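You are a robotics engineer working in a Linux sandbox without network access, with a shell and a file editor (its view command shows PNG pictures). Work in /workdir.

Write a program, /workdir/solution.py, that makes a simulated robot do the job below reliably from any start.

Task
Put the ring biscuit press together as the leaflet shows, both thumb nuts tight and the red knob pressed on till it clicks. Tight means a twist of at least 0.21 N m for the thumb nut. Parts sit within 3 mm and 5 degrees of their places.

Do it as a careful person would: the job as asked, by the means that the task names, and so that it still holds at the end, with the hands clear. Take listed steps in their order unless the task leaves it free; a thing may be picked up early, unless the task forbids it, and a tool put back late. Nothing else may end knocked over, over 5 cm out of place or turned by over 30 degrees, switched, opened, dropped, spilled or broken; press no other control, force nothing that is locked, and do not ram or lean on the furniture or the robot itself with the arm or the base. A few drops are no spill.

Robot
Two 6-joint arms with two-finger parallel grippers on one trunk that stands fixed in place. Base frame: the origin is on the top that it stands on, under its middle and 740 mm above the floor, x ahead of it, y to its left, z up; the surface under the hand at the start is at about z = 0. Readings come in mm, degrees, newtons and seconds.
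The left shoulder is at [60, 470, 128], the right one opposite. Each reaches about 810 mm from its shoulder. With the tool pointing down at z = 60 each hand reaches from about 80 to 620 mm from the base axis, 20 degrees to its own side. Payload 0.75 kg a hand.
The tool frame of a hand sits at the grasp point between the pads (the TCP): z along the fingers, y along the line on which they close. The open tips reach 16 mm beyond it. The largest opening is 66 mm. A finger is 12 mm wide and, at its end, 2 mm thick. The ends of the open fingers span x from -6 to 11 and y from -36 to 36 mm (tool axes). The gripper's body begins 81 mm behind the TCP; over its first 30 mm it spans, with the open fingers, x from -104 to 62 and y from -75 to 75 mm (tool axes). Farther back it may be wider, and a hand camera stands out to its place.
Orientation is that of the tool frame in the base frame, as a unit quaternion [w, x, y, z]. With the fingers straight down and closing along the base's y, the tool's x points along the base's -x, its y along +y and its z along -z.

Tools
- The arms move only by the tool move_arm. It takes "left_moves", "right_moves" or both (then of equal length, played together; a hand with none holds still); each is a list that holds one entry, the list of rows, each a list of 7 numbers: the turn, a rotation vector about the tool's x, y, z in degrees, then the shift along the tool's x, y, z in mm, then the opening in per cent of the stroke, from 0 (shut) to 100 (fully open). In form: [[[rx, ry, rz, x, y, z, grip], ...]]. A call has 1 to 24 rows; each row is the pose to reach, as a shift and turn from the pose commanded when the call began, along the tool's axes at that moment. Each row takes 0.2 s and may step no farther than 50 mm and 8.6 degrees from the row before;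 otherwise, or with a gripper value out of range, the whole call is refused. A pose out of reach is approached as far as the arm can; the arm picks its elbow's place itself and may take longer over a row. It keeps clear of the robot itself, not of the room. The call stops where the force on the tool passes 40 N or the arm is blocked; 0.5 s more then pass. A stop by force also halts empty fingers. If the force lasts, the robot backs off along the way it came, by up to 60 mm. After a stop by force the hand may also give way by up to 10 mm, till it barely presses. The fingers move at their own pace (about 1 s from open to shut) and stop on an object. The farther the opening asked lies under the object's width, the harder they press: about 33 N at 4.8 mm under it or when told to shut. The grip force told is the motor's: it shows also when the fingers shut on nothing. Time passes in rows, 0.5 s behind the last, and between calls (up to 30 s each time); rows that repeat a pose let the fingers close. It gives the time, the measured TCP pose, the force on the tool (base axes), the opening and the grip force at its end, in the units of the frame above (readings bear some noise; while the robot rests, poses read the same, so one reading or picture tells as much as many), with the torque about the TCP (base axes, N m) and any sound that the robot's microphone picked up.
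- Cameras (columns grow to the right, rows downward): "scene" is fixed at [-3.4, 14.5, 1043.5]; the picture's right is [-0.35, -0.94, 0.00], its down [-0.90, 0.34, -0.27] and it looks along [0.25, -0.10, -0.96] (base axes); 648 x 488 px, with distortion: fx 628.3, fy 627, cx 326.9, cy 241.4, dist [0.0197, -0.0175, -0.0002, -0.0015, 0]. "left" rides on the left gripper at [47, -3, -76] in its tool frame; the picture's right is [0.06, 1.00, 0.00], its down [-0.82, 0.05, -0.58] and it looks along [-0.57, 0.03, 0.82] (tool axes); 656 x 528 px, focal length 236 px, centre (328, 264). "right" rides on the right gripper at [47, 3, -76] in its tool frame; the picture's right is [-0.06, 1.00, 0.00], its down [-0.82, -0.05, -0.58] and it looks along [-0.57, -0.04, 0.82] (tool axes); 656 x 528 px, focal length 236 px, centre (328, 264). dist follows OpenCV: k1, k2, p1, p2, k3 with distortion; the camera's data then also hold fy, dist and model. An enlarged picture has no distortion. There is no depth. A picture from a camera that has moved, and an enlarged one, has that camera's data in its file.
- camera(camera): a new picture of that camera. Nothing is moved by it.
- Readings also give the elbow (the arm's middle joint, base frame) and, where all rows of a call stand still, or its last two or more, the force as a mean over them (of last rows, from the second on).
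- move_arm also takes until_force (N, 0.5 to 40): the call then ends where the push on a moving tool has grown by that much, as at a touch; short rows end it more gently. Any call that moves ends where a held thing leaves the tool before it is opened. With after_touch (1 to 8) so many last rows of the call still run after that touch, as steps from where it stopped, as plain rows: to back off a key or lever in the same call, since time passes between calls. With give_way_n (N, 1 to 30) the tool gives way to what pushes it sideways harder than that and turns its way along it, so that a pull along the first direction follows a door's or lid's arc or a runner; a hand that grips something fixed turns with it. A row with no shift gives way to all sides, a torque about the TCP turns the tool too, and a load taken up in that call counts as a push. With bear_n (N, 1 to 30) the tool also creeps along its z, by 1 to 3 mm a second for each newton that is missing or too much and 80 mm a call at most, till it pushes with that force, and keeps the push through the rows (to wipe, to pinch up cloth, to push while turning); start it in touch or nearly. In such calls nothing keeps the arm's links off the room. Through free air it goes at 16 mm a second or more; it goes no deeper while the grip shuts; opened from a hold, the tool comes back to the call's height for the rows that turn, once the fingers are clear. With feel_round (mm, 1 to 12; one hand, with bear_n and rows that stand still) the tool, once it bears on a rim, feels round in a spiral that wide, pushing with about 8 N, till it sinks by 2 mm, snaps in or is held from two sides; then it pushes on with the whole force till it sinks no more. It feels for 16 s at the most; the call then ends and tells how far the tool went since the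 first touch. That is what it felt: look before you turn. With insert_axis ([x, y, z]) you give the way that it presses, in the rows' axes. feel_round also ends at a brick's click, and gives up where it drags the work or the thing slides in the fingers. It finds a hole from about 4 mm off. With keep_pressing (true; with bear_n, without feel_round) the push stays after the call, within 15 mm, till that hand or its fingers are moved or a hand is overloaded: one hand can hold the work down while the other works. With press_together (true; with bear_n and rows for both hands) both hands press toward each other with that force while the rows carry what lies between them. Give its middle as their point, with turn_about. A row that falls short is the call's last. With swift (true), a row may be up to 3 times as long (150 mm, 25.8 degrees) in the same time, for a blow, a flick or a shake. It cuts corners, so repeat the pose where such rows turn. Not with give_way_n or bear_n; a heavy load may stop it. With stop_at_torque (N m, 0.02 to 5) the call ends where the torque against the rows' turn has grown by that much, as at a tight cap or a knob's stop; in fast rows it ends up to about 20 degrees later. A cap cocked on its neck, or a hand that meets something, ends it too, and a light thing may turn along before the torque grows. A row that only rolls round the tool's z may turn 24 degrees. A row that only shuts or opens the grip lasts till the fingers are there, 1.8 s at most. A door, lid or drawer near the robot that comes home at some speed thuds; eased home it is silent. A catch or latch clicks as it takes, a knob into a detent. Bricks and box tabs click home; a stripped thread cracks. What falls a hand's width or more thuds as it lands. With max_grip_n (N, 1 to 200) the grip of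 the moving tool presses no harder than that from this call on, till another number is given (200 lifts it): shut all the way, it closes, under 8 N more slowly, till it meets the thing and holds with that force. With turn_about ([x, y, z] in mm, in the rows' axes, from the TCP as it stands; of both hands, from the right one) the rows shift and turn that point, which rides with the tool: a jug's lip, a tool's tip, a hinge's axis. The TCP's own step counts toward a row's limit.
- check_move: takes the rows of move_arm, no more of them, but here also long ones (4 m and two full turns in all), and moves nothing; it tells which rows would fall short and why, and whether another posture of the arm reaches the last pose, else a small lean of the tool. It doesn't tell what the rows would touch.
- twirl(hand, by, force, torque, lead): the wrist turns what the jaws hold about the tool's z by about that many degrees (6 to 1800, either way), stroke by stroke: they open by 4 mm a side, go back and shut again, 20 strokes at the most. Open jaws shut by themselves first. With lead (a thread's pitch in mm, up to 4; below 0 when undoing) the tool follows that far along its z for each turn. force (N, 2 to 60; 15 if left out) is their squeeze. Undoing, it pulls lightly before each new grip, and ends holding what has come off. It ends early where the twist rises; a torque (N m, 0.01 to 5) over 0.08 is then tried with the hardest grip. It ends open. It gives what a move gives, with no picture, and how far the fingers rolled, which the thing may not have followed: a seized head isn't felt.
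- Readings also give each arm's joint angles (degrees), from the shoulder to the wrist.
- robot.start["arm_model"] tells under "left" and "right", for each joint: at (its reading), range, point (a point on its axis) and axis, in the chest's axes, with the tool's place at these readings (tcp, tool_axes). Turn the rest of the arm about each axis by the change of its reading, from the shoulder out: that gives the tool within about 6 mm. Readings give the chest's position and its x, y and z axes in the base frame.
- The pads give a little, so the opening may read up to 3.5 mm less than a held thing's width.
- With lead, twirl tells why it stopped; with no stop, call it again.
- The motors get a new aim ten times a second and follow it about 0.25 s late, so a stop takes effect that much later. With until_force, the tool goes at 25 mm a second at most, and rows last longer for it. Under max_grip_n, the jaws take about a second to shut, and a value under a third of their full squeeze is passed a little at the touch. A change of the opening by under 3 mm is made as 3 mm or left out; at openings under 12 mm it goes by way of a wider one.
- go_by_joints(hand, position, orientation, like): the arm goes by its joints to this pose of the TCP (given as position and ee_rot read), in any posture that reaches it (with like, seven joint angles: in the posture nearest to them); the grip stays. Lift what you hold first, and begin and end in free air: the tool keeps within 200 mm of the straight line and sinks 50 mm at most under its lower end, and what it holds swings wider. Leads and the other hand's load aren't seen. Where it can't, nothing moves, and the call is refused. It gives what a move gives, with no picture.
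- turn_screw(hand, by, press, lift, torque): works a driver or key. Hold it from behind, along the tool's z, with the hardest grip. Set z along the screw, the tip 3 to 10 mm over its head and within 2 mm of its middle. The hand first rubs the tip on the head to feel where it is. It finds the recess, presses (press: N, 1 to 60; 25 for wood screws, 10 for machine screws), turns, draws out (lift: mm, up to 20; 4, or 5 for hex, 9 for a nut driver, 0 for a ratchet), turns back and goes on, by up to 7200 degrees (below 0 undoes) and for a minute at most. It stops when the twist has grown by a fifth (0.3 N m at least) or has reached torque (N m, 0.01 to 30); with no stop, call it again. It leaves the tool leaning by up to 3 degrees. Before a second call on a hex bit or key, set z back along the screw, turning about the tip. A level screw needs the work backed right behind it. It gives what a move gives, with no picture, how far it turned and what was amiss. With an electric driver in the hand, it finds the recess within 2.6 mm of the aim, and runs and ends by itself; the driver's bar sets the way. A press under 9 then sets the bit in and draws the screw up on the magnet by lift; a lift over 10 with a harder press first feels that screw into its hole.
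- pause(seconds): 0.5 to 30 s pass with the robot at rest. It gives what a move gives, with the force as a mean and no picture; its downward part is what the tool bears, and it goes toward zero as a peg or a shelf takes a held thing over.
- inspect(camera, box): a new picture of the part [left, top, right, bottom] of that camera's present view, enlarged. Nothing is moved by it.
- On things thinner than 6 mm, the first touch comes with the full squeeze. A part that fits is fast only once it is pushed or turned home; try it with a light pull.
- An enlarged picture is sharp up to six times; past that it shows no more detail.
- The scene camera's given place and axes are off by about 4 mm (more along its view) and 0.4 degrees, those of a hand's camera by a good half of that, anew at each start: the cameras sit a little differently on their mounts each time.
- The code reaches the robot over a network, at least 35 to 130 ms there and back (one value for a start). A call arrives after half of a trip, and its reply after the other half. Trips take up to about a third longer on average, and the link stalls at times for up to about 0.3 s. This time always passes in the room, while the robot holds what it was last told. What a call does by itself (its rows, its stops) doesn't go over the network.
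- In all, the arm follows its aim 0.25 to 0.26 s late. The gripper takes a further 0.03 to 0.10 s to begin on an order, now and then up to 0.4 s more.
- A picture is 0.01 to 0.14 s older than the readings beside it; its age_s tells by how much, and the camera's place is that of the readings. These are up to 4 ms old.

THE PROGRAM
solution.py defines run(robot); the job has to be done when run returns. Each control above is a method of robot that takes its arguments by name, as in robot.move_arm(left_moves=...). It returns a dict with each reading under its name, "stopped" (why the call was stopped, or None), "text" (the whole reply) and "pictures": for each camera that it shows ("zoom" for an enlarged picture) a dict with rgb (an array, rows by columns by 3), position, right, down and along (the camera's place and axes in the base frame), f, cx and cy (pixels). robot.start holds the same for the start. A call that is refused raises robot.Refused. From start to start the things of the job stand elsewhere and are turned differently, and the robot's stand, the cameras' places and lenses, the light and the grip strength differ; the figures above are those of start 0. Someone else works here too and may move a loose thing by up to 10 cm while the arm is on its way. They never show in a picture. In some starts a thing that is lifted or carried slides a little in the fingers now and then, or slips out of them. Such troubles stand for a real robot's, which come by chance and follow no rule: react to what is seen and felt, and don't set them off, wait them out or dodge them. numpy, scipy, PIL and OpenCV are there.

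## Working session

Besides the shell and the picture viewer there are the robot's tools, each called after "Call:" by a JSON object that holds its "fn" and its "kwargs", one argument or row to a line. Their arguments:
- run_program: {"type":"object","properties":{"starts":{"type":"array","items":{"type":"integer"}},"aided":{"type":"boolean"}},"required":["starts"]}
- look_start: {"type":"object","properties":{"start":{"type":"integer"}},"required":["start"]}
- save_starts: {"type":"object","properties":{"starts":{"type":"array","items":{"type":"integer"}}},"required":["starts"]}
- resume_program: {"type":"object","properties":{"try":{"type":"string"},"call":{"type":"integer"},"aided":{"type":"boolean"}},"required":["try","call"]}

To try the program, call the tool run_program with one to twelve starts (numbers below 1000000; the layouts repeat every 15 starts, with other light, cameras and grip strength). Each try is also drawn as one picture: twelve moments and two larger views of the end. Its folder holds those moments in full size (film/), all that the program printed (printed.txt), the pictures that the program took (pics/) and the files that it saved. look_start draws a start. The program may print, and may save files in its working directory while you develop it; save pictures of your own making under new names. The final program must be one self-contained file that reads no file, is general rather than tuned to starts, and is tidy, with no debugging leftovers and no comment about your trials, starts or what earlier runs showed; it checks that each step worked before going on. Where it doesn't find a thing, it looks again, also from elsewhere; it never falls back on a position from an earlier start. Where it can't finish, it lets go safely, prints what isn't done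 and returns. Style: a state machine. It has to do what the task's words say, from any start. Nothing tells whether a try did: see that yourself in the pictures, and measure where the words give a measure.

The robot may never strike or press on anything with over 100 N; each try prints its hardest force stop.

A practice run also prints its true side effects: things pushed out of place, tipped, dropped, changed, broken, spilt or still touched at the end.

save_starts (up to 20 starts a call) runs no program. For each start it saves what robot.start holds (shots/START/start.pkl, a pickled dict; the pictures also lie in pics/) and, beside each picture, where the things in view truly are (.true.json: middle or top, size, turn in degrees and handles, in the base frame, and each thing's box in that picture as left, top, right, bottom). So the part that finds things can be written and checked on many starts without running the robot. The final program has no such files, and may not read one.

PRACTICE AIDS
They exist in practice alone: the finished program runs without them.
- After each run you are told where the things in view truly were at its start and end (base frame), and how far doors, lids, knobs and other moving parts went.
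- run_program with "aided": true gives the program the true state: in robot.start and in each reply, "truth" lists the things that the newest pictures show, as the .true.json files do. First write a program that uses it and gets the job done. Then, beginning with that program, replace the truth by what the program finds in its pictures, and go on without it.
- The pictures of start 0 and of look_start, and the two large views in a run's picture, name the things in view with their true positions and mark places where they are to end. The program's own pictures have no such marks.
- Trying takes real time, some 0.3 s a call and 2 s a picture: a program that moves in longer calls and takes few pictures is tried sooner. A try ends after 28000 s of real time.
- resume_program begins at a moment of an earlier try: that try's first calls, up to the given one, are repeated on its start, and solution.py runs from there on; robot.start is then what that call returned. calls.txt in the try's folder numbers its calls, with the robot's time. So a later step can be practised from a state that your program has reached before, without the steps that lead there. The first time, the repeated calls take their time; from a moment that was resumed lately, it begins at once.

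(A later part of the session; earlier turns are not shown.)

```bash
cd /workdir && cat src/h_plan.py
```

```text
# ---------------------------------------------------------------- what is in the way

ROOM_SIDE = 568.0
FIXTURES = [Body('post', Pose(), Shape().turned([(0, 0), (50, 0), (50, 50), (36, 50), (36, 125), (0, 125)])),
            Body('boom', Pose(about(Y, -17), 100 * Z), Shape().turned([(0, 0), (26, 0), (26, 550), (0, 550)])),
            Body('head', Pose(p=(-125, 0, 640)), Shape().turned([(0, 0), (80, 0), (80, 85), (0, 85)]))]
FIXTURES += [Body('foot', Pose(p=flat(p)), Shape().turned([(0, 0), (110, 0), (110, 28), (125, 28), (125, 90), (0, 90)]))
             for p in SHOULDERS.values()]


def arm_balls(shoulder, tools, width, held=None):
    """Centres (for each pose), radii and wanted margins of the balls that fill an arm and what it holds."""
    hand = np.vstack([finger_balls(width), palm_balls(width)] + ([] if held is None else [filling(held)]))
    joints = chain(shoulder, joints_for(shoulder, tools))[1]
    links = [joints[:, i, None] + (joints[:, i + 1, None] - joints[:, i, None]) * np.linspace(first, 1, 6)[:, None]
             for i, first in ((1, 0.45), (2, 0.2))]
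    radii = np.concatenate([hand[:, 3], [42] * 5 + [52] + [38] * 6])
    margins = np.concatenate([np.interp(hand[:, 2], [-70, 10], [8, 1.0]), [12] * 12])
    return np.concatenate([tools(hand[:, :3])] + links, 1), radii, margins


def filling(body):
    """Balls that roughly fill a body."""
    balls = []
    for solid in body.shape.solids:
        half = np.array([*np.broadcast_to(solid.size, 2), (solid.high - solid.low) / 2])
        radius = max(half.min(), 4.0)
        steps = [np.linspace(-h, h, int(2 * h / radius / 1.5) + 1 + (h > 0)) for h in np.maximum(half - radius, 0)]
        grid = np.stack(np.meshgrid(*steps), -1).reshape(-1, 3)
        if solid.round:
            grid[:, :2] *= np.minimum(1, max(half[0] - radius, 0) / (norm(grid[:, :2]) + 1e-6))[:, None]
        centres = body.pose(grid + [*solid.centre, solid.low + half[2]])
        balls.append(np.column_stack([centres, np.full(len(grid), radius)]))
    return np.vstack(balls)


class World:
    """The stand, the parts in place on it, the loose parts and the other things on the table.
    Ghosts are parts that a closer look did not bear out."""

    def __init__(self):
        self.stand, self.placed, self.loose, self.others, self.ghosts = None, {}, [], [], []

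    @property
    def press(self):
        return [self.stand, *self.placed.values()] if self.stand else []

    @property
    def bodies(self):
        return self.press + self.loose + self.others

    def distances(self, centres, skip=(), balls=None):
        """How far each point is from the table, the walls, the things and, if given, a set of balls."""
        found = np.minimum(centres[..., 2], ROOM_SIDE - np.abs(centres[..., 1]))
        for body in self.bodies + FIXTURES:
            near = norm(centres - body.middle) < body.radius + 80
            if near.any() and not any(body is other for other in skip):
                found[near] = np.minimum(found[near], body.distance(centres[near]))
        return found if balls is None else np.minimum(found, ball_distances(centres, balls))

    def slack(self, arm, tools, width, skip=(), balls=None, held=None):
        """For each pose the least clearance of the arm, as a share of the margin that is wanted."""
        centres, radii, margins = arm_balls(arm.shoulder, tools, width, held)
        return ((self.distances(centres, skip, balls) - radii) / margins).min(1)

    def ground(self, x, y):
        """The height of the table, a board or the stand's base at each place."""
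        heights = np.zeros(TABLE_HIGH[::-1] - TABLE_LOW[::-1], np.float32)
        for body in [body for body in self.others if body.kind == 'board'] + self.press[:1]:
            base = body.shape.solids[0]
            outline = body.pose(np.array([(1, 1, 0), (1, -1, 0), (-1, -1, 0), (-1, 1, 0)]) * [*base.size - 3, 0])
            cv2.fillConvexPoly(heights, np.int32(outline[:, :2] - TABLE_LOW), round(base.high + 0.5))
        return cv2.remap(heights, np.float32(x - TABLE_LOW[0]), np.float32(y - TABLE_LOW[1]), cv2.INTER_NEAREST)

    def free_spots(self, part):
        """A few bare places on the table where a part is in nobody's way, best first."""
        spots = np.array([(x, y, 4.0) for x in range(90, 500, 15) for y in range(-400, 401, 15)])
        room = np.min([body.distance(spots) + 20 * (body.kind == 'board') for body in self.bodies + FIXTURES
                       if body is not part], 0)
        costs = np.maximum(part.radius + 45 - room, 0) / 5 + np.maximum(200 - norm(spots - self.stand.pose.p), 0) / 15
        costs += norm(spots - part.middle) / 150 + np.maximum(np.abs(spots[:, 1]) - 330, 0) / 20
        costs[room < part.shape.high[0] + 28] = np.inf
        chosen = []
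        while np.isfinite(costs.min()) and len(chosen) < 4:
            chosen.append(flat(spots[np.argmin(costs)]))
            costs[norm(spots - chosen[-1]) < 90] = np.inf
        return chosen

    def on_stand(self, body):
        """Whether a loose part lies where the press is to be built."""
        points = self.stand.pose.local(filling(body)[:, :3])
        return np.any((np.abs(points[:, 0]) < 95) & (np.abs(points[:, 1]) < 48))


def ball_distances(points, balls):
    centres, radii = balls
    squares = np.sum(points ** 2, -1)[..., None] - 2 * points @ centres.T + np.sum(centres ** 2, -1)
    return (np.sqrt(np.maximum(squares, 0)) - radii).min(-1)


def space_of(arm, tools=None):
    """The balls of an arm where it is, or at poses that it is to take, grown for safety."""
    centres, radii, _ = arm_balls(arm.shoulder, Pose.join([arm.pose if tools is None else tools]), OPEN)
    wanted = np.flatnonzero((radii > 8) | (np.arange(len(radii)) < 8))
    return centres[:, wanted].reshape(-1, 3), np.tile(radii[wanted] + 10, len(centres))


def posture_cost(arm, tools):
    """How awkward each pose is for the arm; infinite where it is out of reach."""
    q = joints_for(arm.shoulder, tools) - arm.model.state[:6]
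    cost = (np.maximum(55 - q[..., 2], 0) / 20) ** 2 + (np.maximum(q[..., 2] - 145, 0) / 25) ** 2
    cost += (np.maximum(35 - q[..., 4], 0) / 20) ** 2 + (np.maximum(q[..., 4] - 105, 0) / 15) ** 2
    cost += (q[..., 3] / 110) ** 2 + (q[..., 5] / 150) ** 4
    return np.where(np.all((q > JOINT_LOW) & (q < JOINT_HIGH), -1), cost, np.inf)


def crowding(slack):
    return np.where(slack > 0.3, 1.5 * np.maximum(2 - slack, 0) ** 2, np.inf)


def cheapest(costs, extra, limit=np.inf, tries=40):
    """The index and total of the least cost, where extra(index) adds a part that is slow to work out."""
    best, least = None, limit
    for index in np.argsort(costs)[:tries]:
        if costs[index] >= least:
            break
        total = costs[index] + extra(index)
        if total < least:
            best, least = index, total
    return best, (np.inf if best is None else least)


# ---------------------------------------------------------------- routes

def by_joints(arm, start, end):
    first, last = joints_for(arm.shoulder, start), joints_for(arm.shoulder, end)
    shares = np.linspace(0, 1, int(np.abs(last - first).max() / 1.5) + 2)
    return chain(arm.shoulder, first + np.outer(shares, last - first))[0]


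def route(world, arm, goal, skip=(), margin=14.0):
    """A clear path to a pose: straight out of the start, by the joints, and straight into the goal."""
    start, other = arm.pose, space_of(arm.rig.other(arm))
    width = max(arm.width, arm.opening)

    def survey(tools):
        centres, radii, _ = arm_balls(arm.shoulder, tools, width, arm.held)
        return centres, world.distances(centres, skip, other) - radii

    end_centres, end_room = survey(Pose.join([start, goal]))

    def clear(path):
        q = joints_for(arm.shoulder, path)
        low, high = np.minimum(JOINT_LOW, q[[0, -1]].min(0)) - 4, np.maximum(JOINT_HIGH, q[[0, -1]].max(0)) + 4
        if np.any((q < low) | (q > high)) or np.abs(np.diff(q, axis=0)).max() > 20:
            return False
        centres, room = survey(path[::2])
        wanted = (end_room[:, None] - 1.5 + 0.12 * norm(centres - end_centres[:, None])).min(0)
        return np.all(room >= np.minimum(wanted, margin))

    def exits(pose):
        back = unit(flat(-pose.axis) + 1e-3 * flat(arm.shoulder - pose.p))
        shifts = [0 * Z, 40 * Z, 90 * Z, 160 * Z, -60 * pose.axis, -130 * pose.axis, 70 * back, 130 * back + 30 * Z]
        ends = [pose.shifted(shift) for shift in shifts]
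        return [end for end in ends if np.isfinite(posture_cost(arm, end)) and clear(straight(pose, end))] or [pose]

    def length(*poses):
        return sum(norm(a.p - b.p) for a, b in zip(poses, poses[1:]))

    pairs = sorted(((a, b) for a in exits(start) for b in exits(goal)), key=lambda pair: length(start, *pair, goal))
    random = np.random.default_rng(0)
    trials = [[a, b] for a, b in pairs]
    for k in range(240):
        a, b = pairs[random.integers(len(pairs))]
        middle = (joints_for(arm.shoulder, a) + joints_for(arm.shoulder, b)) / 2
        middle += [0, -12, 0, 0, 0, 0] + random.normal(size=6) * np.array([8, 8, 10, 15, 15, 20]) * (1 + k / 100)
        trials.append([a, chain(arm.shoulder, np.clip(middle, JOINT_LOW, JOINT_HIGH))[0], b])
    for stops in trials:
        legs = [by_joints(arm, a, b) for a, b in zip(stops, stops[1:])]
        if all(clear(leg) for leg in legs):
            return Pose.join([straight(start, stops[0]), *legs, straight(stops[-1], goal)])
    raise Trouble('no clear way for the %s arm' % arm.side)


# ---------------------------------------------------------------- grips

APPROACH, HOVER = 50.0, 9.0


def holds_of(name):
    """Ways to hold a part: the tool's pose in the part's frame, its lean from the part's axis, and a cost."""
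    kind = KINDS[name]
    for lean in np.arange(-45, 46, 7.5) if kind.plate else np.arange(-172.5, 180, 7.5):
        R = tool_rotation(0, lean)
        for rank, place in enumerate(kind.holds):
            if kind.plate:
                point = [place, 0, 4.3 + (finger_balls(0)[:8, :3] - PAD).dot(-R[2]).max()]
                yield Pose(R, point - R @ PAD), lean, (place / 14) ** 2 + (lean / 40) ** 2
            else:
                for short in (0, 3) if 50 < abs(lean) < 130 else (0,):
                    cost = 0.4 * rank + ((abs(lean) - 33) / 45) ** 2 + short / 4
                    yield Pose(R, Z * place - R @ (PAD + Z * short)), lean, cost


def spun(body):
    """The poses in which a part looks the same as it does now."""
    kind, pose = KINDS[body.kind], body.pose
    if not kind.plate:
        pose = Pose(about(Z, heading(pose.axis)) @ about(Y, angle(pose.axis, Z)), pose.p)
    poses = [pose]
    if kind.reversible:
        poses.append(pose @ Pose().turned(about(Y, 180), body.centre))
    return Pose.join([each @ Pose(about(Z, TURNS[::12] if kind.plate else TURNS)) for each in poses])


class Goal:
    """Poses in which a part may be let go, how far above them it comes in, and how far it may fall at most."""

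    def __init__(self, poses, rise, lean=(-180, 180), fall=0.0, seat=False):
        self.poses, self.lean, self.fall, self.seat = poses, lean, fall, seat
        self.heights = np.linspace(0, rise, int(rise / (5 if fall else 20)) + 2)


def seat_goal(world, step):
    name, side = step
    kind = KINDS[name]
    poses = world.stand.pose @ Pose(about(Z, TURNS[::12] if kind.plate else TURNS), (side * POST_X, 0, kind.seat))
    return Goal(poses, kind.gates[0] + HOVER, kind.lean, kind.fall, seat=True)


def table_goals(world, part):
    """Goals on the table, those first that leave the part upright."""
    sketch = sketch_of(part.kind)
    for tilt in KINDS[part.kind].rests:
        for spot in world.free_spots(part):
            R = np.concatenate([about(Z, TURNS) @ about(Y, tilt) @ about(Z, spin) for spin in (0, 180)[:1 + (tilt > 0)]])
            yield Goal(sketch.rested(Pose(R, spot - R @ part.centre), world)[0], 40.0)


class Grip:
    """A plan: the tool's pose at the pick, the part's pose in the tool, and where the part goes."""

    def __init__(self, arm, part, pick, in_hand, goal, target, cost):
        self.arm, self.part, self.pick, self.in_hand = arm, part, pick, in_hand
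        self.goal, self.target, self.cost = goal, target, cost


def gape(name, spare):
    return min(KINDS[name].width + spare, OPEN)


def way_in(tools, goal):
    """How far back along the fingers the hand comes in from outside the posts."""
    under = np.maximum(POST_TOP - tools.p[..., 2] - goal.heights[-1], 0) * goal.seat
    return np.minimum(under, 45 / (norm(flat(tools.axis)) + 0.01))


def put_costs(arm, goal, hold):
    tools = goal.poses @ hold
    tops = tools.shifted(Z * goal.heights[-1])
    passed = Pose.join([tools, tops, tops.shifted(-way_in(tools, goal)[:, None] * tools.axis)])
    return posture_cost(arm, passed).reshape(3, -1).mean(0)


def put_crowding(world, arm, part, goal, target, hold):
    """The cost of what is near the hand as it brings a part, lets go and leaves; and how far the part has to fall."""
    width, tool = gape(part.kind, 8), target @ hold
    costs = crowding(world.slack(arm, tool.shifted(np.outer(goal.heights, Z)), width, [part]))
    totals = np.maximum.accumulate(costs[::-1])[::-1] + goal.heights / 10
    totals[goal.heights > goal.fall] = np.inf
    lowest = np.argmin(totals)
    if not goal.fall and np.isfinite(totals[lowest]):
        backs = tool.shifted(np.outer(np.linspace(15, max(way_in(tool, goal), 45), 5), -tool.axis))
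        leaving = world.slack(arm, backs, width, [part])
        coming = world.slack(arm, backs.shifted(Z * goal.heights[-1]), width, [part], held=part.at(hold.inv()))
        totals[lowest] += crowding(np.minimum(leaving, coming)).max() / 2
    return totals[lowest], goal.heights[lowest]


def pick_crowding(world, arm, part, tool):
    shifts = np.vstack([np.outer([0, 15, 30, APPROACH], -tool.axis), np.outer([20, APPROACH], Z)])
    return crowding(world.slack(arm, tool.shifted(shifts), gape(part.kind, 16), [part])).max()


def plan_put(world, arm, part, goal, hold, limit=np.inf):
    """The best of a goal's poses for a part that is held in a certain way, and its cost; or None."""
    index, cost = cheapest(put_costs(arm, goal, hold),
                           lambda i: put_crowding(world, arm, part, goal, goal.poses[i], hold)[0], limit)
    return None if index is None else (goal.poses[index], cost)


def plan_grip(world, arms, part, goal, shunned=()):
    """The best way for one of the arms to take a part and bring it to a goal, or None."""
    kind, poses, options = KINDS[part.kind], spun(part), []
    bare, palm, fingers = part.at(Pose()), palm_balls(kind.width), finger_balls(kind.width + 3)
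    arms = [arm for arm in arms if norm(part.middle - arm.shoulder) < 760]
    for hold, lean, cost in holds_of(part.kind):
        if not goal.lean[0] <= lean <= goal.lean[1] or np.min(bare.distance(hold(palm[:, :3])) - palm[:, 3]) < 5 \
                or np.min(bare.distance(hold(fingers[:, :3])) - fingers[:, 3]) < 0:
            continue
        picks = poses @ hold
        picks = picks[picks.axis[:, 2] < -0.2]
        for arm in arms if len(picks) else ():
            passed = Pose.join([picks.shifted(shift) for shift in (0 * Z, -APPROACH * picks.axis, APPROACH * Z)])
            costs = cost + posture_cost(arm, passed).reshape(3, -1).mean(0) + 3 * picks.R[:, 2, 1] ** 2
            costs += max(-np.sign(arm.shoulder[1]) * part.middle[1], 0) / 40
            costs += sum(2.0 * (picks.gap(failed)[1] < 25) for failed in shunned)
            if np.isfinite(costs.min()):
                options.append((costs.min(), put_costs(arm, goal, hold).min(), arm, hold, picks, costs))
    best = None
    for least_pick, least_put, arm, hold, picks, costs in sorted(options, key=lambda option: option[0] + option[1]):
        limit = best.cost if best else np.inf
        if least_pick + least_put >= limit:
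            break
        index, cost = cheapest(costs, lambda i: pick_crowding(world, arm, part, picks[i]), limit - least_put)
        put = None if index is None else plan_put(world, arm, part, goal, hold, limit - cost)
        if put:
            best = Grip(arm, part, picks[index], hold.inv(), goal, put[0], cost + put[1])
    return best


def plan_aside(world, arms, part, goal=None, shunned=()):
    """A way to put a part down elsewhere: if a goal is given, so that it can be brought there next,
    or else stands more upright than now."""
    spare, start = None, part.pose
    for aside in table_goals(world, part):
        grip = plan_grip(world, arms, part, aside, shunned)
        if grip and goal:
            part.pose = grip.target
            onward = plan_grip(world, arms, part, goal)
            part.pose = start
            if not onward:
                spare = spare or (grip if angle(grip.target.axis, Z) < angle(start.axis, Z) - 30 else None)
                continue
        if grip:
            return grip
    return spare


class Turning:
    """A way to turn a nut: the hand swings clockwise about the post, from a first azimuth through an arc."""
    GAPE = 38.0

    def __init__(self, arm, point, lean, first=0.0, arc=0.0):
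        self.arm, self.point, self.lean, self.first, self.arc = arm, point, lean, first, arc

    def tools(self, turn, drop=0.0):
        R = tool_rotation(self.first - turn, self.lean)
        return Pose(R, self.point - np.multiply.outer(drop, Z) - R @ PAD)


def plan_turning(world, arms, nut, point):
    """The longest easy swing of a hand about a nut, with the pads at a point."""
    options, turns = [], np.arange(0, 720, 7.5)
    for arm in arms:
        for lean in (0, 5, 10, 15, 20, 26, 33):
            tools = Turning(arm, point, lean).tools(turns)
            costs = posture_cost(arm, tools)
            fine = (costs < 4.5) & (world.slack(arm, tools, Turning.GAPE, [nut]) > 1)
            steady = np.abs(np.diff(joints_for(arm.shoulder, tools), axis=0)).max(1) < 15
            run = 0
            for end, linked in enumerate(fine[1:] & fine[:-1] & steady, 1):
                run = min(run + 1, 32) if linked else 0
                if run >= 8:
                    options.append((costs[end - run:end + 1].mean() + lean / 12 + 40 / run,
                                    Turning(arm, point, lean, -turns[end - run], 7.5 * run)))
    if not options:
        raise Trouble('no way to turn the nut')
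    return min(options, key=lambda option: option[0])[1]


def plan_push(world, arms, knob, top):
    """An arm and a pose for pushing down on the knob with the shut fingertips."""
    turns, tilts = [part.ravel() for part in np.meshgrid(TURNS, np.arange(0, 46, 5.0))]
    R = tool_rotation(turns, tilts)
    tools, options = Pose(R, top - R @ TIP), []
    for arm in arms:
        costs = np.maximum(posture_cost(arm, tools.shifted(25 * Z)), posture_cost(arm, tools)) + (tilts / 25) ** 2
        index, cost = cheapest(costs + norm(arm.pose.p - top) / 300,
                               lambda i: crowding(world.slack(arm, tools[i:i + 1], 0, [knob]))[0])
        if index is not None:
            options.append((cost, arm, tools[index]))
    if not options:
        raise Trouble('no way to push on the knob')
    return min(options, key=lambda option: option[0])[1:]


def plan_look(world, arm, point, distance, cost_of, balls=None, skip=()):
    """A pose from which the hand's camera sees a point beside the fingers; cost_of rates the lines of sight."""
    sight = about(Y, -13) @ Z
    turns, tilts, spans = [part.ravel() for part in np.meshgrid(TURNS, np.arange(-15, 76, 10.0), [1, 1.25])]
    R = tool_rotation(turns, tilts)
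    tools = Pose(R, point - apply(R, arm.mount.p + np.outer(spans * distance, sight)))
    costs = posture_cost(arm, tools) + cost_of(R @ sight) + 2 * (spans - 1) + norm(tools.p - arm.pose.p) / 600

    def near(i):
        return crowding(world.slack(arm, tools[i:i + 1], OPEN, skip, balls) / 2.5)[0] \
            + 20 * (world.distances(tools[i](PAD[None]), skip)[0] < 35)

    index, _ = cheapest(costs, near, tries=200)
    if index is None:
        raise Trouble('no place to look from')
    return tools[index]
```

```bash
cd /workdir && cat src/a_geom.py src/c_parts.py src/e_kin.py src/f_model.py
```

```text
from collections import Counter
from contextlib import suppress
from functools import cached_property, lru_cache, partial
from itertools import islice

import cv2
import numpy as np
from scipy.spatial import ConvexHull
from scipy.spatial.transform import Rotation

X, Y, Z = np.eye(3)
TURNS = np.arange(0, 360, 15.0)
SKEW = np.array([np.cross(np.eye(3), axis).ravel() for axis in (X, Y, Z)])


# ---------------------------------------------------------------- geometry

def unit(v):
    v = np.asarray(v, float)
    return v / np.maximum(norm(v), 1e-12)[..., None]


def norm(v):
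    return np.sqrt(np.einsum('...i,...i', v, v))


def rot(vector):
    """Rotation matrix of a rotation vector in degrees; a stack of vectors gives a stack of matrices."""
    vector = np.radians(np.asarray(vector, float))
    if vector.ndim == 1:
        return cv2.Rodrigues(vector)[0]
    turn = norm(vector)[:, None, None] + 1e-12
    skew = (vector @ SKEW).reshape(-1, 3, 3) / turn
    return np.eye(3) + np.sin(turn) * skew + (1 - np.cos(turn)) * skew @ skew


def about(axis, degrees):
    return rot(np.multiply.outer(degrees, axis))


def rotvec(R):
    return np.degrees(Rotation.from_matrix(R).as_rotvec())


def angle(a, b):
    return np.degrees(np.arccos(np.clip(np.sum(unit(a) * unit(b), -1), -1, 1)))


def swing(a, b):
    """The smallest rotation that takes direction a to direction b."""
    axis = np.cross(unit(a), unit(b))
    if norm(axis) < 1e-9:
        axis = np.cross(a, X if abs(unit(a)[0]) < 0.9 else Y)
    return about(unit(axis), angle(a, b))


def heading(v):
    return np.degrees(np.arctan2(v[..., 1], v[..., 0]))


def level(azimuth):
    turn = np.radians(azimuth)
    return np.stack([np.cos(turn), np.sin(turn), 0 * turn], -1)


def flat(v):
    return v * np.array([1, 1, 0])


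def ramp(values, low, high):
    return np.clip((values - low) / (high - low), 0, 1)


def wrap(degrees):
    return (degrees + 180.0) % 360.0 - 180.0


def apply(R, v):
    return (R @ v[..., None])[..., 0]


class Pose:
    """A rigid transform, or a stack of them; p is in mm."""

    def __init__(self, R=np.eye(3), p=(0, 0, 0)):
        self.R, self.p = np.asarray(R, float), np.asarray(p, float)
        if self.R.shape[:-2] != self.p.shape[:-1]:
            count = np.broadcast_shapes(self.R.shape[:-2], self.p.shape[:-1])
            self.R, self.p = np.broadcast_to(self.R, count + (3, 3)), np.broadcast_to(self.p, count + (3,))

    @staticmethod
    def join(poses):
        return Pose(np.concatenate([pose.R.reshape(-1, 3, 3) for pose in poses]),
                    np.concatenate([pose.p.reshape(-1, 3) for pose in poses]))

    def __getitem__(self, index):
        return Pose(self.R[index], self.p[index])

    def __len__(self):
        return len(self.p)

    def __matmul__(self, other):
        return Pose(self.R @ other.R, apply(self.R, other.p) + self.p)

    def __call__(self, points):
        origin = self.p if self.p.ndim == 1 or np.ndim(points) == 1 else self.p[:, None]
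        return np.asarray(points, float) @ np.swapaxes(self.R, -1, -2) + origin

    def local(self, points):
        return (np.asarray(points, float) - self.p) @ self.R

    def inv(self):
        back = np.swapaxes(self.R, -1, -2)
        return Pose(back, -apply(back, self.p))

    def shifted(self, shift):
        return Pose(self.R, self.p + shift)

    def turned(self, R, pivot):
        return Pose(R @ self.R, apply(R, self.p - pivot) + pivot)

    def toward(self, other, share):
        return Pose(about(rotvec(other.R @ self.R.T), share) @ self.R,
                    self.p + np.multiply.outer(share, other.p - self.p))

    def gap(self, other):
        """Distance (mm) and turn (degrees) to another pose."""
        return norm(other.p - self.p), norm(rotvec(other.R @ np.swapaxes(self.R, -1, -2)))

    @property
    def axis(self):
        return self.R[..., 2]


# ---------------------------------------------------------------- the press and its parts (mm)

POST_X, POST_TOP, PITCH = 62.0, 200.0, 1.25


def stand_shape():
    shape = Shape().plate(190, 110, 19, fillet=3.5, feet=2.6).turned([(27.3, 19), (33, 19), (33, 22.8), (27.3, 22.8)])
    for x in (-POST_X, POST_X):
        shape.turned([(0, 19), (9, 19), (9, 75), (5, 75), (5, 181.5), (3.9, 181.5), (3.9, 197.5), (2.9, POST_TOP),
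                      (0, POST_TOP)], (x, 0), smooth=(5, 6))
    return shape


SHAPES = {
    'stand': stand_shape(),
    'dish': Shape().turned([(0, 0), (25, 0), (25, 18), (22, 18), (22, 3), (0, 3)]),
    'yoke': Shape().plate(156, 58, 10, [(-POST_X, 5.5), (0, 24), (POST_X, 5.5)]),
    'cup': Shape().turned([(15.5, 0), (23.5, 0), (23.5, 14), (28, 14), (28, 23), (21.7, 23), (20.6, 21.5),
                           (20.6, 3.5), (15.5, 3.5)]),
    'die': Shape().turned([(16.6, 0), (20, 0), (20, 4.4), (16.6, 4.4)])
                  .turned([(0, 0), (5.8, 0), (5.8, 30), (0, 30)]),
    'barrel': Shape().turned([(18.2, 0), (20, 0), (20, 88), (18.2, 88)]),
    'plunger': Shape().turned([(0, 0), (17.2, 0), (17.2, 15), (5, 15), (5, 127), (3.8, 128), (0, 128)]),
    'sleeve': Shape().turned([(5.5, 0), (9, 0), (9, 85), (5.5, 85)]),
    'bridge': Shape().plate(156, 30, 12, [(-POST_X, 5.5), (0, 6), (POST_X, 5.5)]),
    'nut': Shape().turned([(4.2, 0), (7.8, 0), (7.8, 5.7), (13.9, 5.7), (13.9, 16), (4.2, 16)]),
    'knob': Shape().turned([(5.7, 0), (14, 0), (14, 13.5), (21, 15.5), (21, 24.3), (17.5, 28), (10, 31.3), (0, 32),
                            (0, 12), (5.7, 12)], smooth=(5, 6)),
    'peg': Shape().turned([(0, 0), (5, 0), (5, 22), (0, 22)]),
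    'board': Shape().plate(220, 220, 8, fillet=1.5),
    'leaflet': Hull(np.array([(x, y, z) for x, z in ((-96, 0), (38, 265), (96, 0)) for y in (-210, 210)])),
}


class Kind:
    """How a part is handled. seat: the height of its bottom when it is put in place. width: what the fingers span.
    holds: heights of the pads on it, or for a plate places along it, best first. gates: heights over the seat
    where it has to find a hole or a post. lean: the range of the tool's tilt from its axis when it is put in place.
    rests: tilts at which it may be put down. fall: how far it may slide down the posts by itself."""

    def __init__(self, seat, width, holds, gates, lean=(0, 100), rests=(0,), fall=0.0, reversible=False, plate=False):
        self.seat, self.width, self.holds, self.gates, self.lean = seat, width, holds, gates, lean
        self.rests, self.fall, self.reversible, self.plate = rests, fall, reversible, plate


KINDS = {
    'dish': Kind(19, 50, (14, 17, 9), (4,), rests=(0, 90)),
    'yoke': Kind(75, 58, (0, -8, 8, -16, 16), (125, 107), (-45, 45), fall=70, reversible=True, plate=True),
    'cup': Kind(71, 56, (24.5, 26, 19), (14,), rests=(0, 72)),
    'die': Kind(74.5, 11.6, (27, 24), (19.5,), rests=(0, 61)),
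    'barrel': Kind(79, 40, (66, 55, 44, 76), (25, 15), rests=(0, 90), reversible=True),
    'plunger': Kind(104.5, 10, (85, 100, 75), (62.5,), rests=(0, 96)),
    'sleeve': Kind(85, 18, (68, 55, 43), (115, 97), rests=(0, 90), reversible=True),
    'bridge': Kind(170, 30, (0, -8, 8), (62.5, 30, 12), (-45, 45), reversible=True, plate=True),
    'nut': Kind(189, 27.6, (12, 14, 10), (11,), (0, 70), rests=(0, 90)),
    'knob': Kind(222, 42, (21, 19), (10.5,), (0, 120), rests=(0, 95)),
}
NUT_TRAVEL = 7.0
LEAFLET_ORDER = [('dish', 0), ('yoke', 0), ('cup', 0), ('die', 0), ('barrel', 0), ('plunger', 0), ('sleeve', -1),
                 ('sleeve', 1), ('bridge', 0), ('nut', -1), ('nut', 1), ('knob', 0)]


# ---------------------------------------------------------------- the arm's build

SHOULDERS = {'left': np.array([60, 470, 128.0]), 'right': np.array([60, -470, 128.0])}
UPPER_ARM, UPPER_BEND, FOREARM, HAND = 305.85, 11.227, 300.0, 199.7
TOOL_AXES = np.array([[0, 0, 1], [0, 1, 0], [-1, 0, 0.0]])
JOINT_LOW = np.array([-170, -95, 28, -150, 12, -168.0])
JOINT_HIGH = np.array([170, 66, 168, 150, 119, 168.0])
OPEN = 66.0
PAD, TIP = np.array([3.0, 0, 9.0]), np.array([3.8, 0, 16.5])
FINGER = np.array([(16.5, -1.1, 8.7, 0, 2.4), (-33, -21.1, 18.1, 6.1, 26.4), (-58, -29, 28, 9, 28)])


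def tool_rotation(azimuth, tilt):
    """The tool pointing down, leaning by tilt toward an azimuth, with its camera on the near side."""
    return about(Z, azimuth) @ about(Y, 90 - tilt) @ TOOL_AXES


def chain(shoulder, q):
    """Tool pose, and a point on and the direction of each joint's axis."""
    q = np.asarray(q).T
    waist = about(Z, q[0])
    elbow = shoulder + (waist @ about(Y, q[1] + UPPER_BEND))[..., 2] * UPPER_ARM
    fore = waist @ about(Y, q[1] + q[2] - 90)
    wrist = elbow + fore[..., 0] * FOREARM
    rolled = fore @ about(X, q[3])
    R = rolled @ about(Y, q[4]) @ about(X, q[5]) @ TOOL_AXES
    points = np.stack(np.broadcast_arrays(shoulder, shoulder, elbow, wrist, wrist, wrist), -2)
    axes = np.stack([waist[..., 2], waist[..., 1], waist[..., 1], fore[..., 0], rolled[..., 1], R[..., 2]], -2)
    return Pose(R, wrist + R[..., 2] * HAND), points, axes


def joints_for(shoulder, tool):
    """Joint angles (elbow up, wrist bent down) for a tool pose, or as near to it as the arm stretches."""
    to_wrist = tool.p - tool.axis * HAND - shoulder
    span = np.clip(norm(to_wrist), 10, UPPER_ARM + FOREARM - 1e-3)
    rise = 90 - angle(to_wrist, Z)
    at_shoulder, at_wrist = (np.degrees(np.arccos(np.clip((span ** 2 + a ** 2 - b ** 2) / (2 * span * a), -1, 1)))
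                             for a, b in ((UPPER_ARM, FOREARM), (FOREARM, UPPER_ARM)))
    waist, lift, dip = heading(to_wrist), 90 - rise - at_shoulder - UPPER_BEND, at_wrist - rise
    M = about(Y, -dip) @ about(Z, -waist) @ tool.R @ TOOL_AXES.T
    hand = np.degrees([np.arctan2(M[..., 1, 0], -M[..., 2, 0]), np.arccos(np.clip(M[..., 0, 0], -1, 1)),
                       np.arctan2(M[..., 0, 1], M[..., 0, 2])])
    return np.stack([waist, lift, dip - lift + 90, *hand], -1)


def finger(side, width, grown=0.0):
    """The hull of a finger in the tool frame; grown, it is the part of the picture that the finger may hide."""
    rows = FINGER if grown else FINGER[:2]
    corners = [(x, side * (width / 2 + y), z + grown) for z, x0, x1, y0, y1 in rows
               for x in (x0 - grown, x1 + grown) for y in (y0 - grown, y1 + grown)]
    if grown:
        corners += [(x, side * (width / 2 + y), -81) for x in (-24, 24) for y in (2, 32)]
    return Hull(np.array(corners), beyond=-10)


@lru_cache(None)
def finger_balls(width):
    """Balls (x, y, z, radius) that fill the fingers in the tool frame."""
    balls = []
    for z in (15, 11, 6, 0, -8, -18, -30, -44):
        x0, x1, y0, y1 = (np.interp(z, FINGER[::-1, 0], column) for column in FINGER[::-1, 1:].T)
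        radius = (y1 - y0) / 2
        balls += [(x, side * (width / 2 + y0 + radius), z, radius) for side in (1, -1)
                  for x in np.linspace(x0 + 0.7 * radius, x1 - 0.7 * radius, 4)]
    return np.array(balls)


@lru_cache(None)
def palm_balls(width):
    """Balls that fill the rest of the hand: finger roots, rail, both cameras and the wrist."""
    balls = [(x, side * (width / 2 + 18), z, 13) for side in (1, -1) for x, z in ((-17, -54), (17, -54), (0, -70))]
    balls += [(x, y, -93, 14) for x in (-10, 10) for y in np.linspace(-65, 65, 9)]
    balls += [(x, y, -102, 5) for x in (-29, 29) for y in np.linspace(-70, 70, 11)]
    balls += [(52, 0, -85, 13), (33, 0, -90, 8), (-30, 0, -97, 9), (-48, 0, -132, 14)]
    balls += [(x, y, z, 15) for x, z in ((-91, -117), (-70, -129)) for y in (-10, 10)]
    balls += [(-8, 0, -125, 30), (0, 0, -160, 38), (0, 0, -200, 45)]
    return np.array(balls, float)


class ArmModel:
    """Where the hand truly is for a reading. A Kalman filter learns, from pictures of the stand, the joints' offsets
    and sag, the arm's mounting, and a last twist that holds only near the posture where it was seen."""
    SPREAD = np.array([0.8] * 3 + [2.0] * 3 + [0.0, 0.5, 0.5, 1.0, 1.0, 0.0] + [4, 4, 2, 0.3, 0.3, 0.3] + [0.8] * 3 + [0.2] * 3)

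    def __init__(self, shoulder):
        self.shoulder, self.seen_at = shoulder, None
        self.state = np.zeros(24)
        self.doubt = np.diag(self.SPREAD ** 2)

    def loads(self, q):
        """Gravity's torque at each joint, in units of its own."""
        tool, points, axes = chain(self.shoulder, q)
        masses = [(1, 0.8, (points[..., 1, :] + points[..., 2, :]) / 2),
                  (2, 0.8, (points[..., 2, :] + points[..., 3, :]) / 2), (5, 1.0, tool.p - 100 * tool.axis)]
        torques = sum(mass * np.sum(axes * np.cross(at[..., None, :] - points, -Z), -1) * (np.arange(6) <= last)
                      for last, mass, at in masses)
        return torques / [1, 800, 400, 100, 100, 100]

    def nearness(self, q):
        return 0.0 * q[..., 0] if self.seen_at is None else np.exp(-(norm(q - self.seen_at) / 50) ** 2)

    def true(self, q):
        offsets, sag, base, local = self.state.reshape(4, 6)
        tool = chain(self.shoulder, q + offsets + sag * self.loads(q))[0]
        tool = tool.turned(rot(base[3:]), self.shoulder).shifted(base[:3])
        twist = np.multiply.outer(self.nearness(q), local)
        return Pose(rot(twist[..., 3:]) @ tool.R, tool.p + twist[..., :3])

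    def joints(self, pose):
        """The readings at which the hand truly is at a pose."""
        q = wanted = joints_for(self.shoulder, pose)
        for _ in range(4):
            q = q + wrap(wanted - joints_for(self.shoulder, self.true(q)))
        return q

    def move_to(self, q):
        keep = np.concatenate([np.ones(18), np.full(6, min(self.nearness(q), 0.95))])
        self.state[18:] *= self.nearness(q)
        self.doubt = self.doubt * np.outer(keep, keep) + np.diag(self.SPREAD ** 2 * (1 - keep ** 2))
        self.seen_at = q

    def slopes(self, q, pivot):
        """How a point that rides with the hand shifts and turns with each of the model's numbers."""
        def turns(axes, origins):
            return np.hstack([np.radians(np.cross(axes, pivot - origins)), axes])

        tool, points, axes = chain(self.shoulder, q)
        joints, shifts = turns(axes, points), np.eye(3, 6)
        return np.vstack([joints, joints * self.loads(q)[:, None], shifts, turns(np.eye(3), self.shoulder),
                          shifts, turns(np.eye(3), tool.p)]).T

    def expected(self, q, point):
        """The covariance with which a thing at a point may appear shifted and turned from the hand."""
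        self.move_to(q)
        slopes = self.slopes(q, point)
        return 2 * slopes @ self.doubt @ slopes.T + within(1.5, 0.4)

    def learn(self, q, fit):
        """Take in the fit of the stand, seen from the hand at the readings q. A fit that is far from what was expected
        means that the stand has been nudged; the arm's mounting then follows it."""
        wanted = fit.motion.inv() @ self.true(q)
        slopes = self.slopes(q, fit.pivot)
        error = change_of(fit.motion.inv(), fit.pivot)
        if error @ np.linalg.solve(slopes @ self.doubt @ slopes.T + fit.doubt, error) > 30:
            self.doubt[12:18, 12:18] += within(norm(error[:3]) * (X + Y + 0.2 * Z) + 3 * abs(error[5]), error[5] * Z)
        gain = self.doubt @ slopes.T @ np.linalg.inv(slopes @ self.doubt @ slopes.T + fit.doubt)
        before = self.state.copy()
        for _ in range(3):
            error = change_of(wanted @ self.true(q).inv(), fit.pivot)
            self.state = before + gain @ (error + slopes @ (self.state - before))
        self.doubt = self.doubt - gain @ slopes @ self.doubt
```

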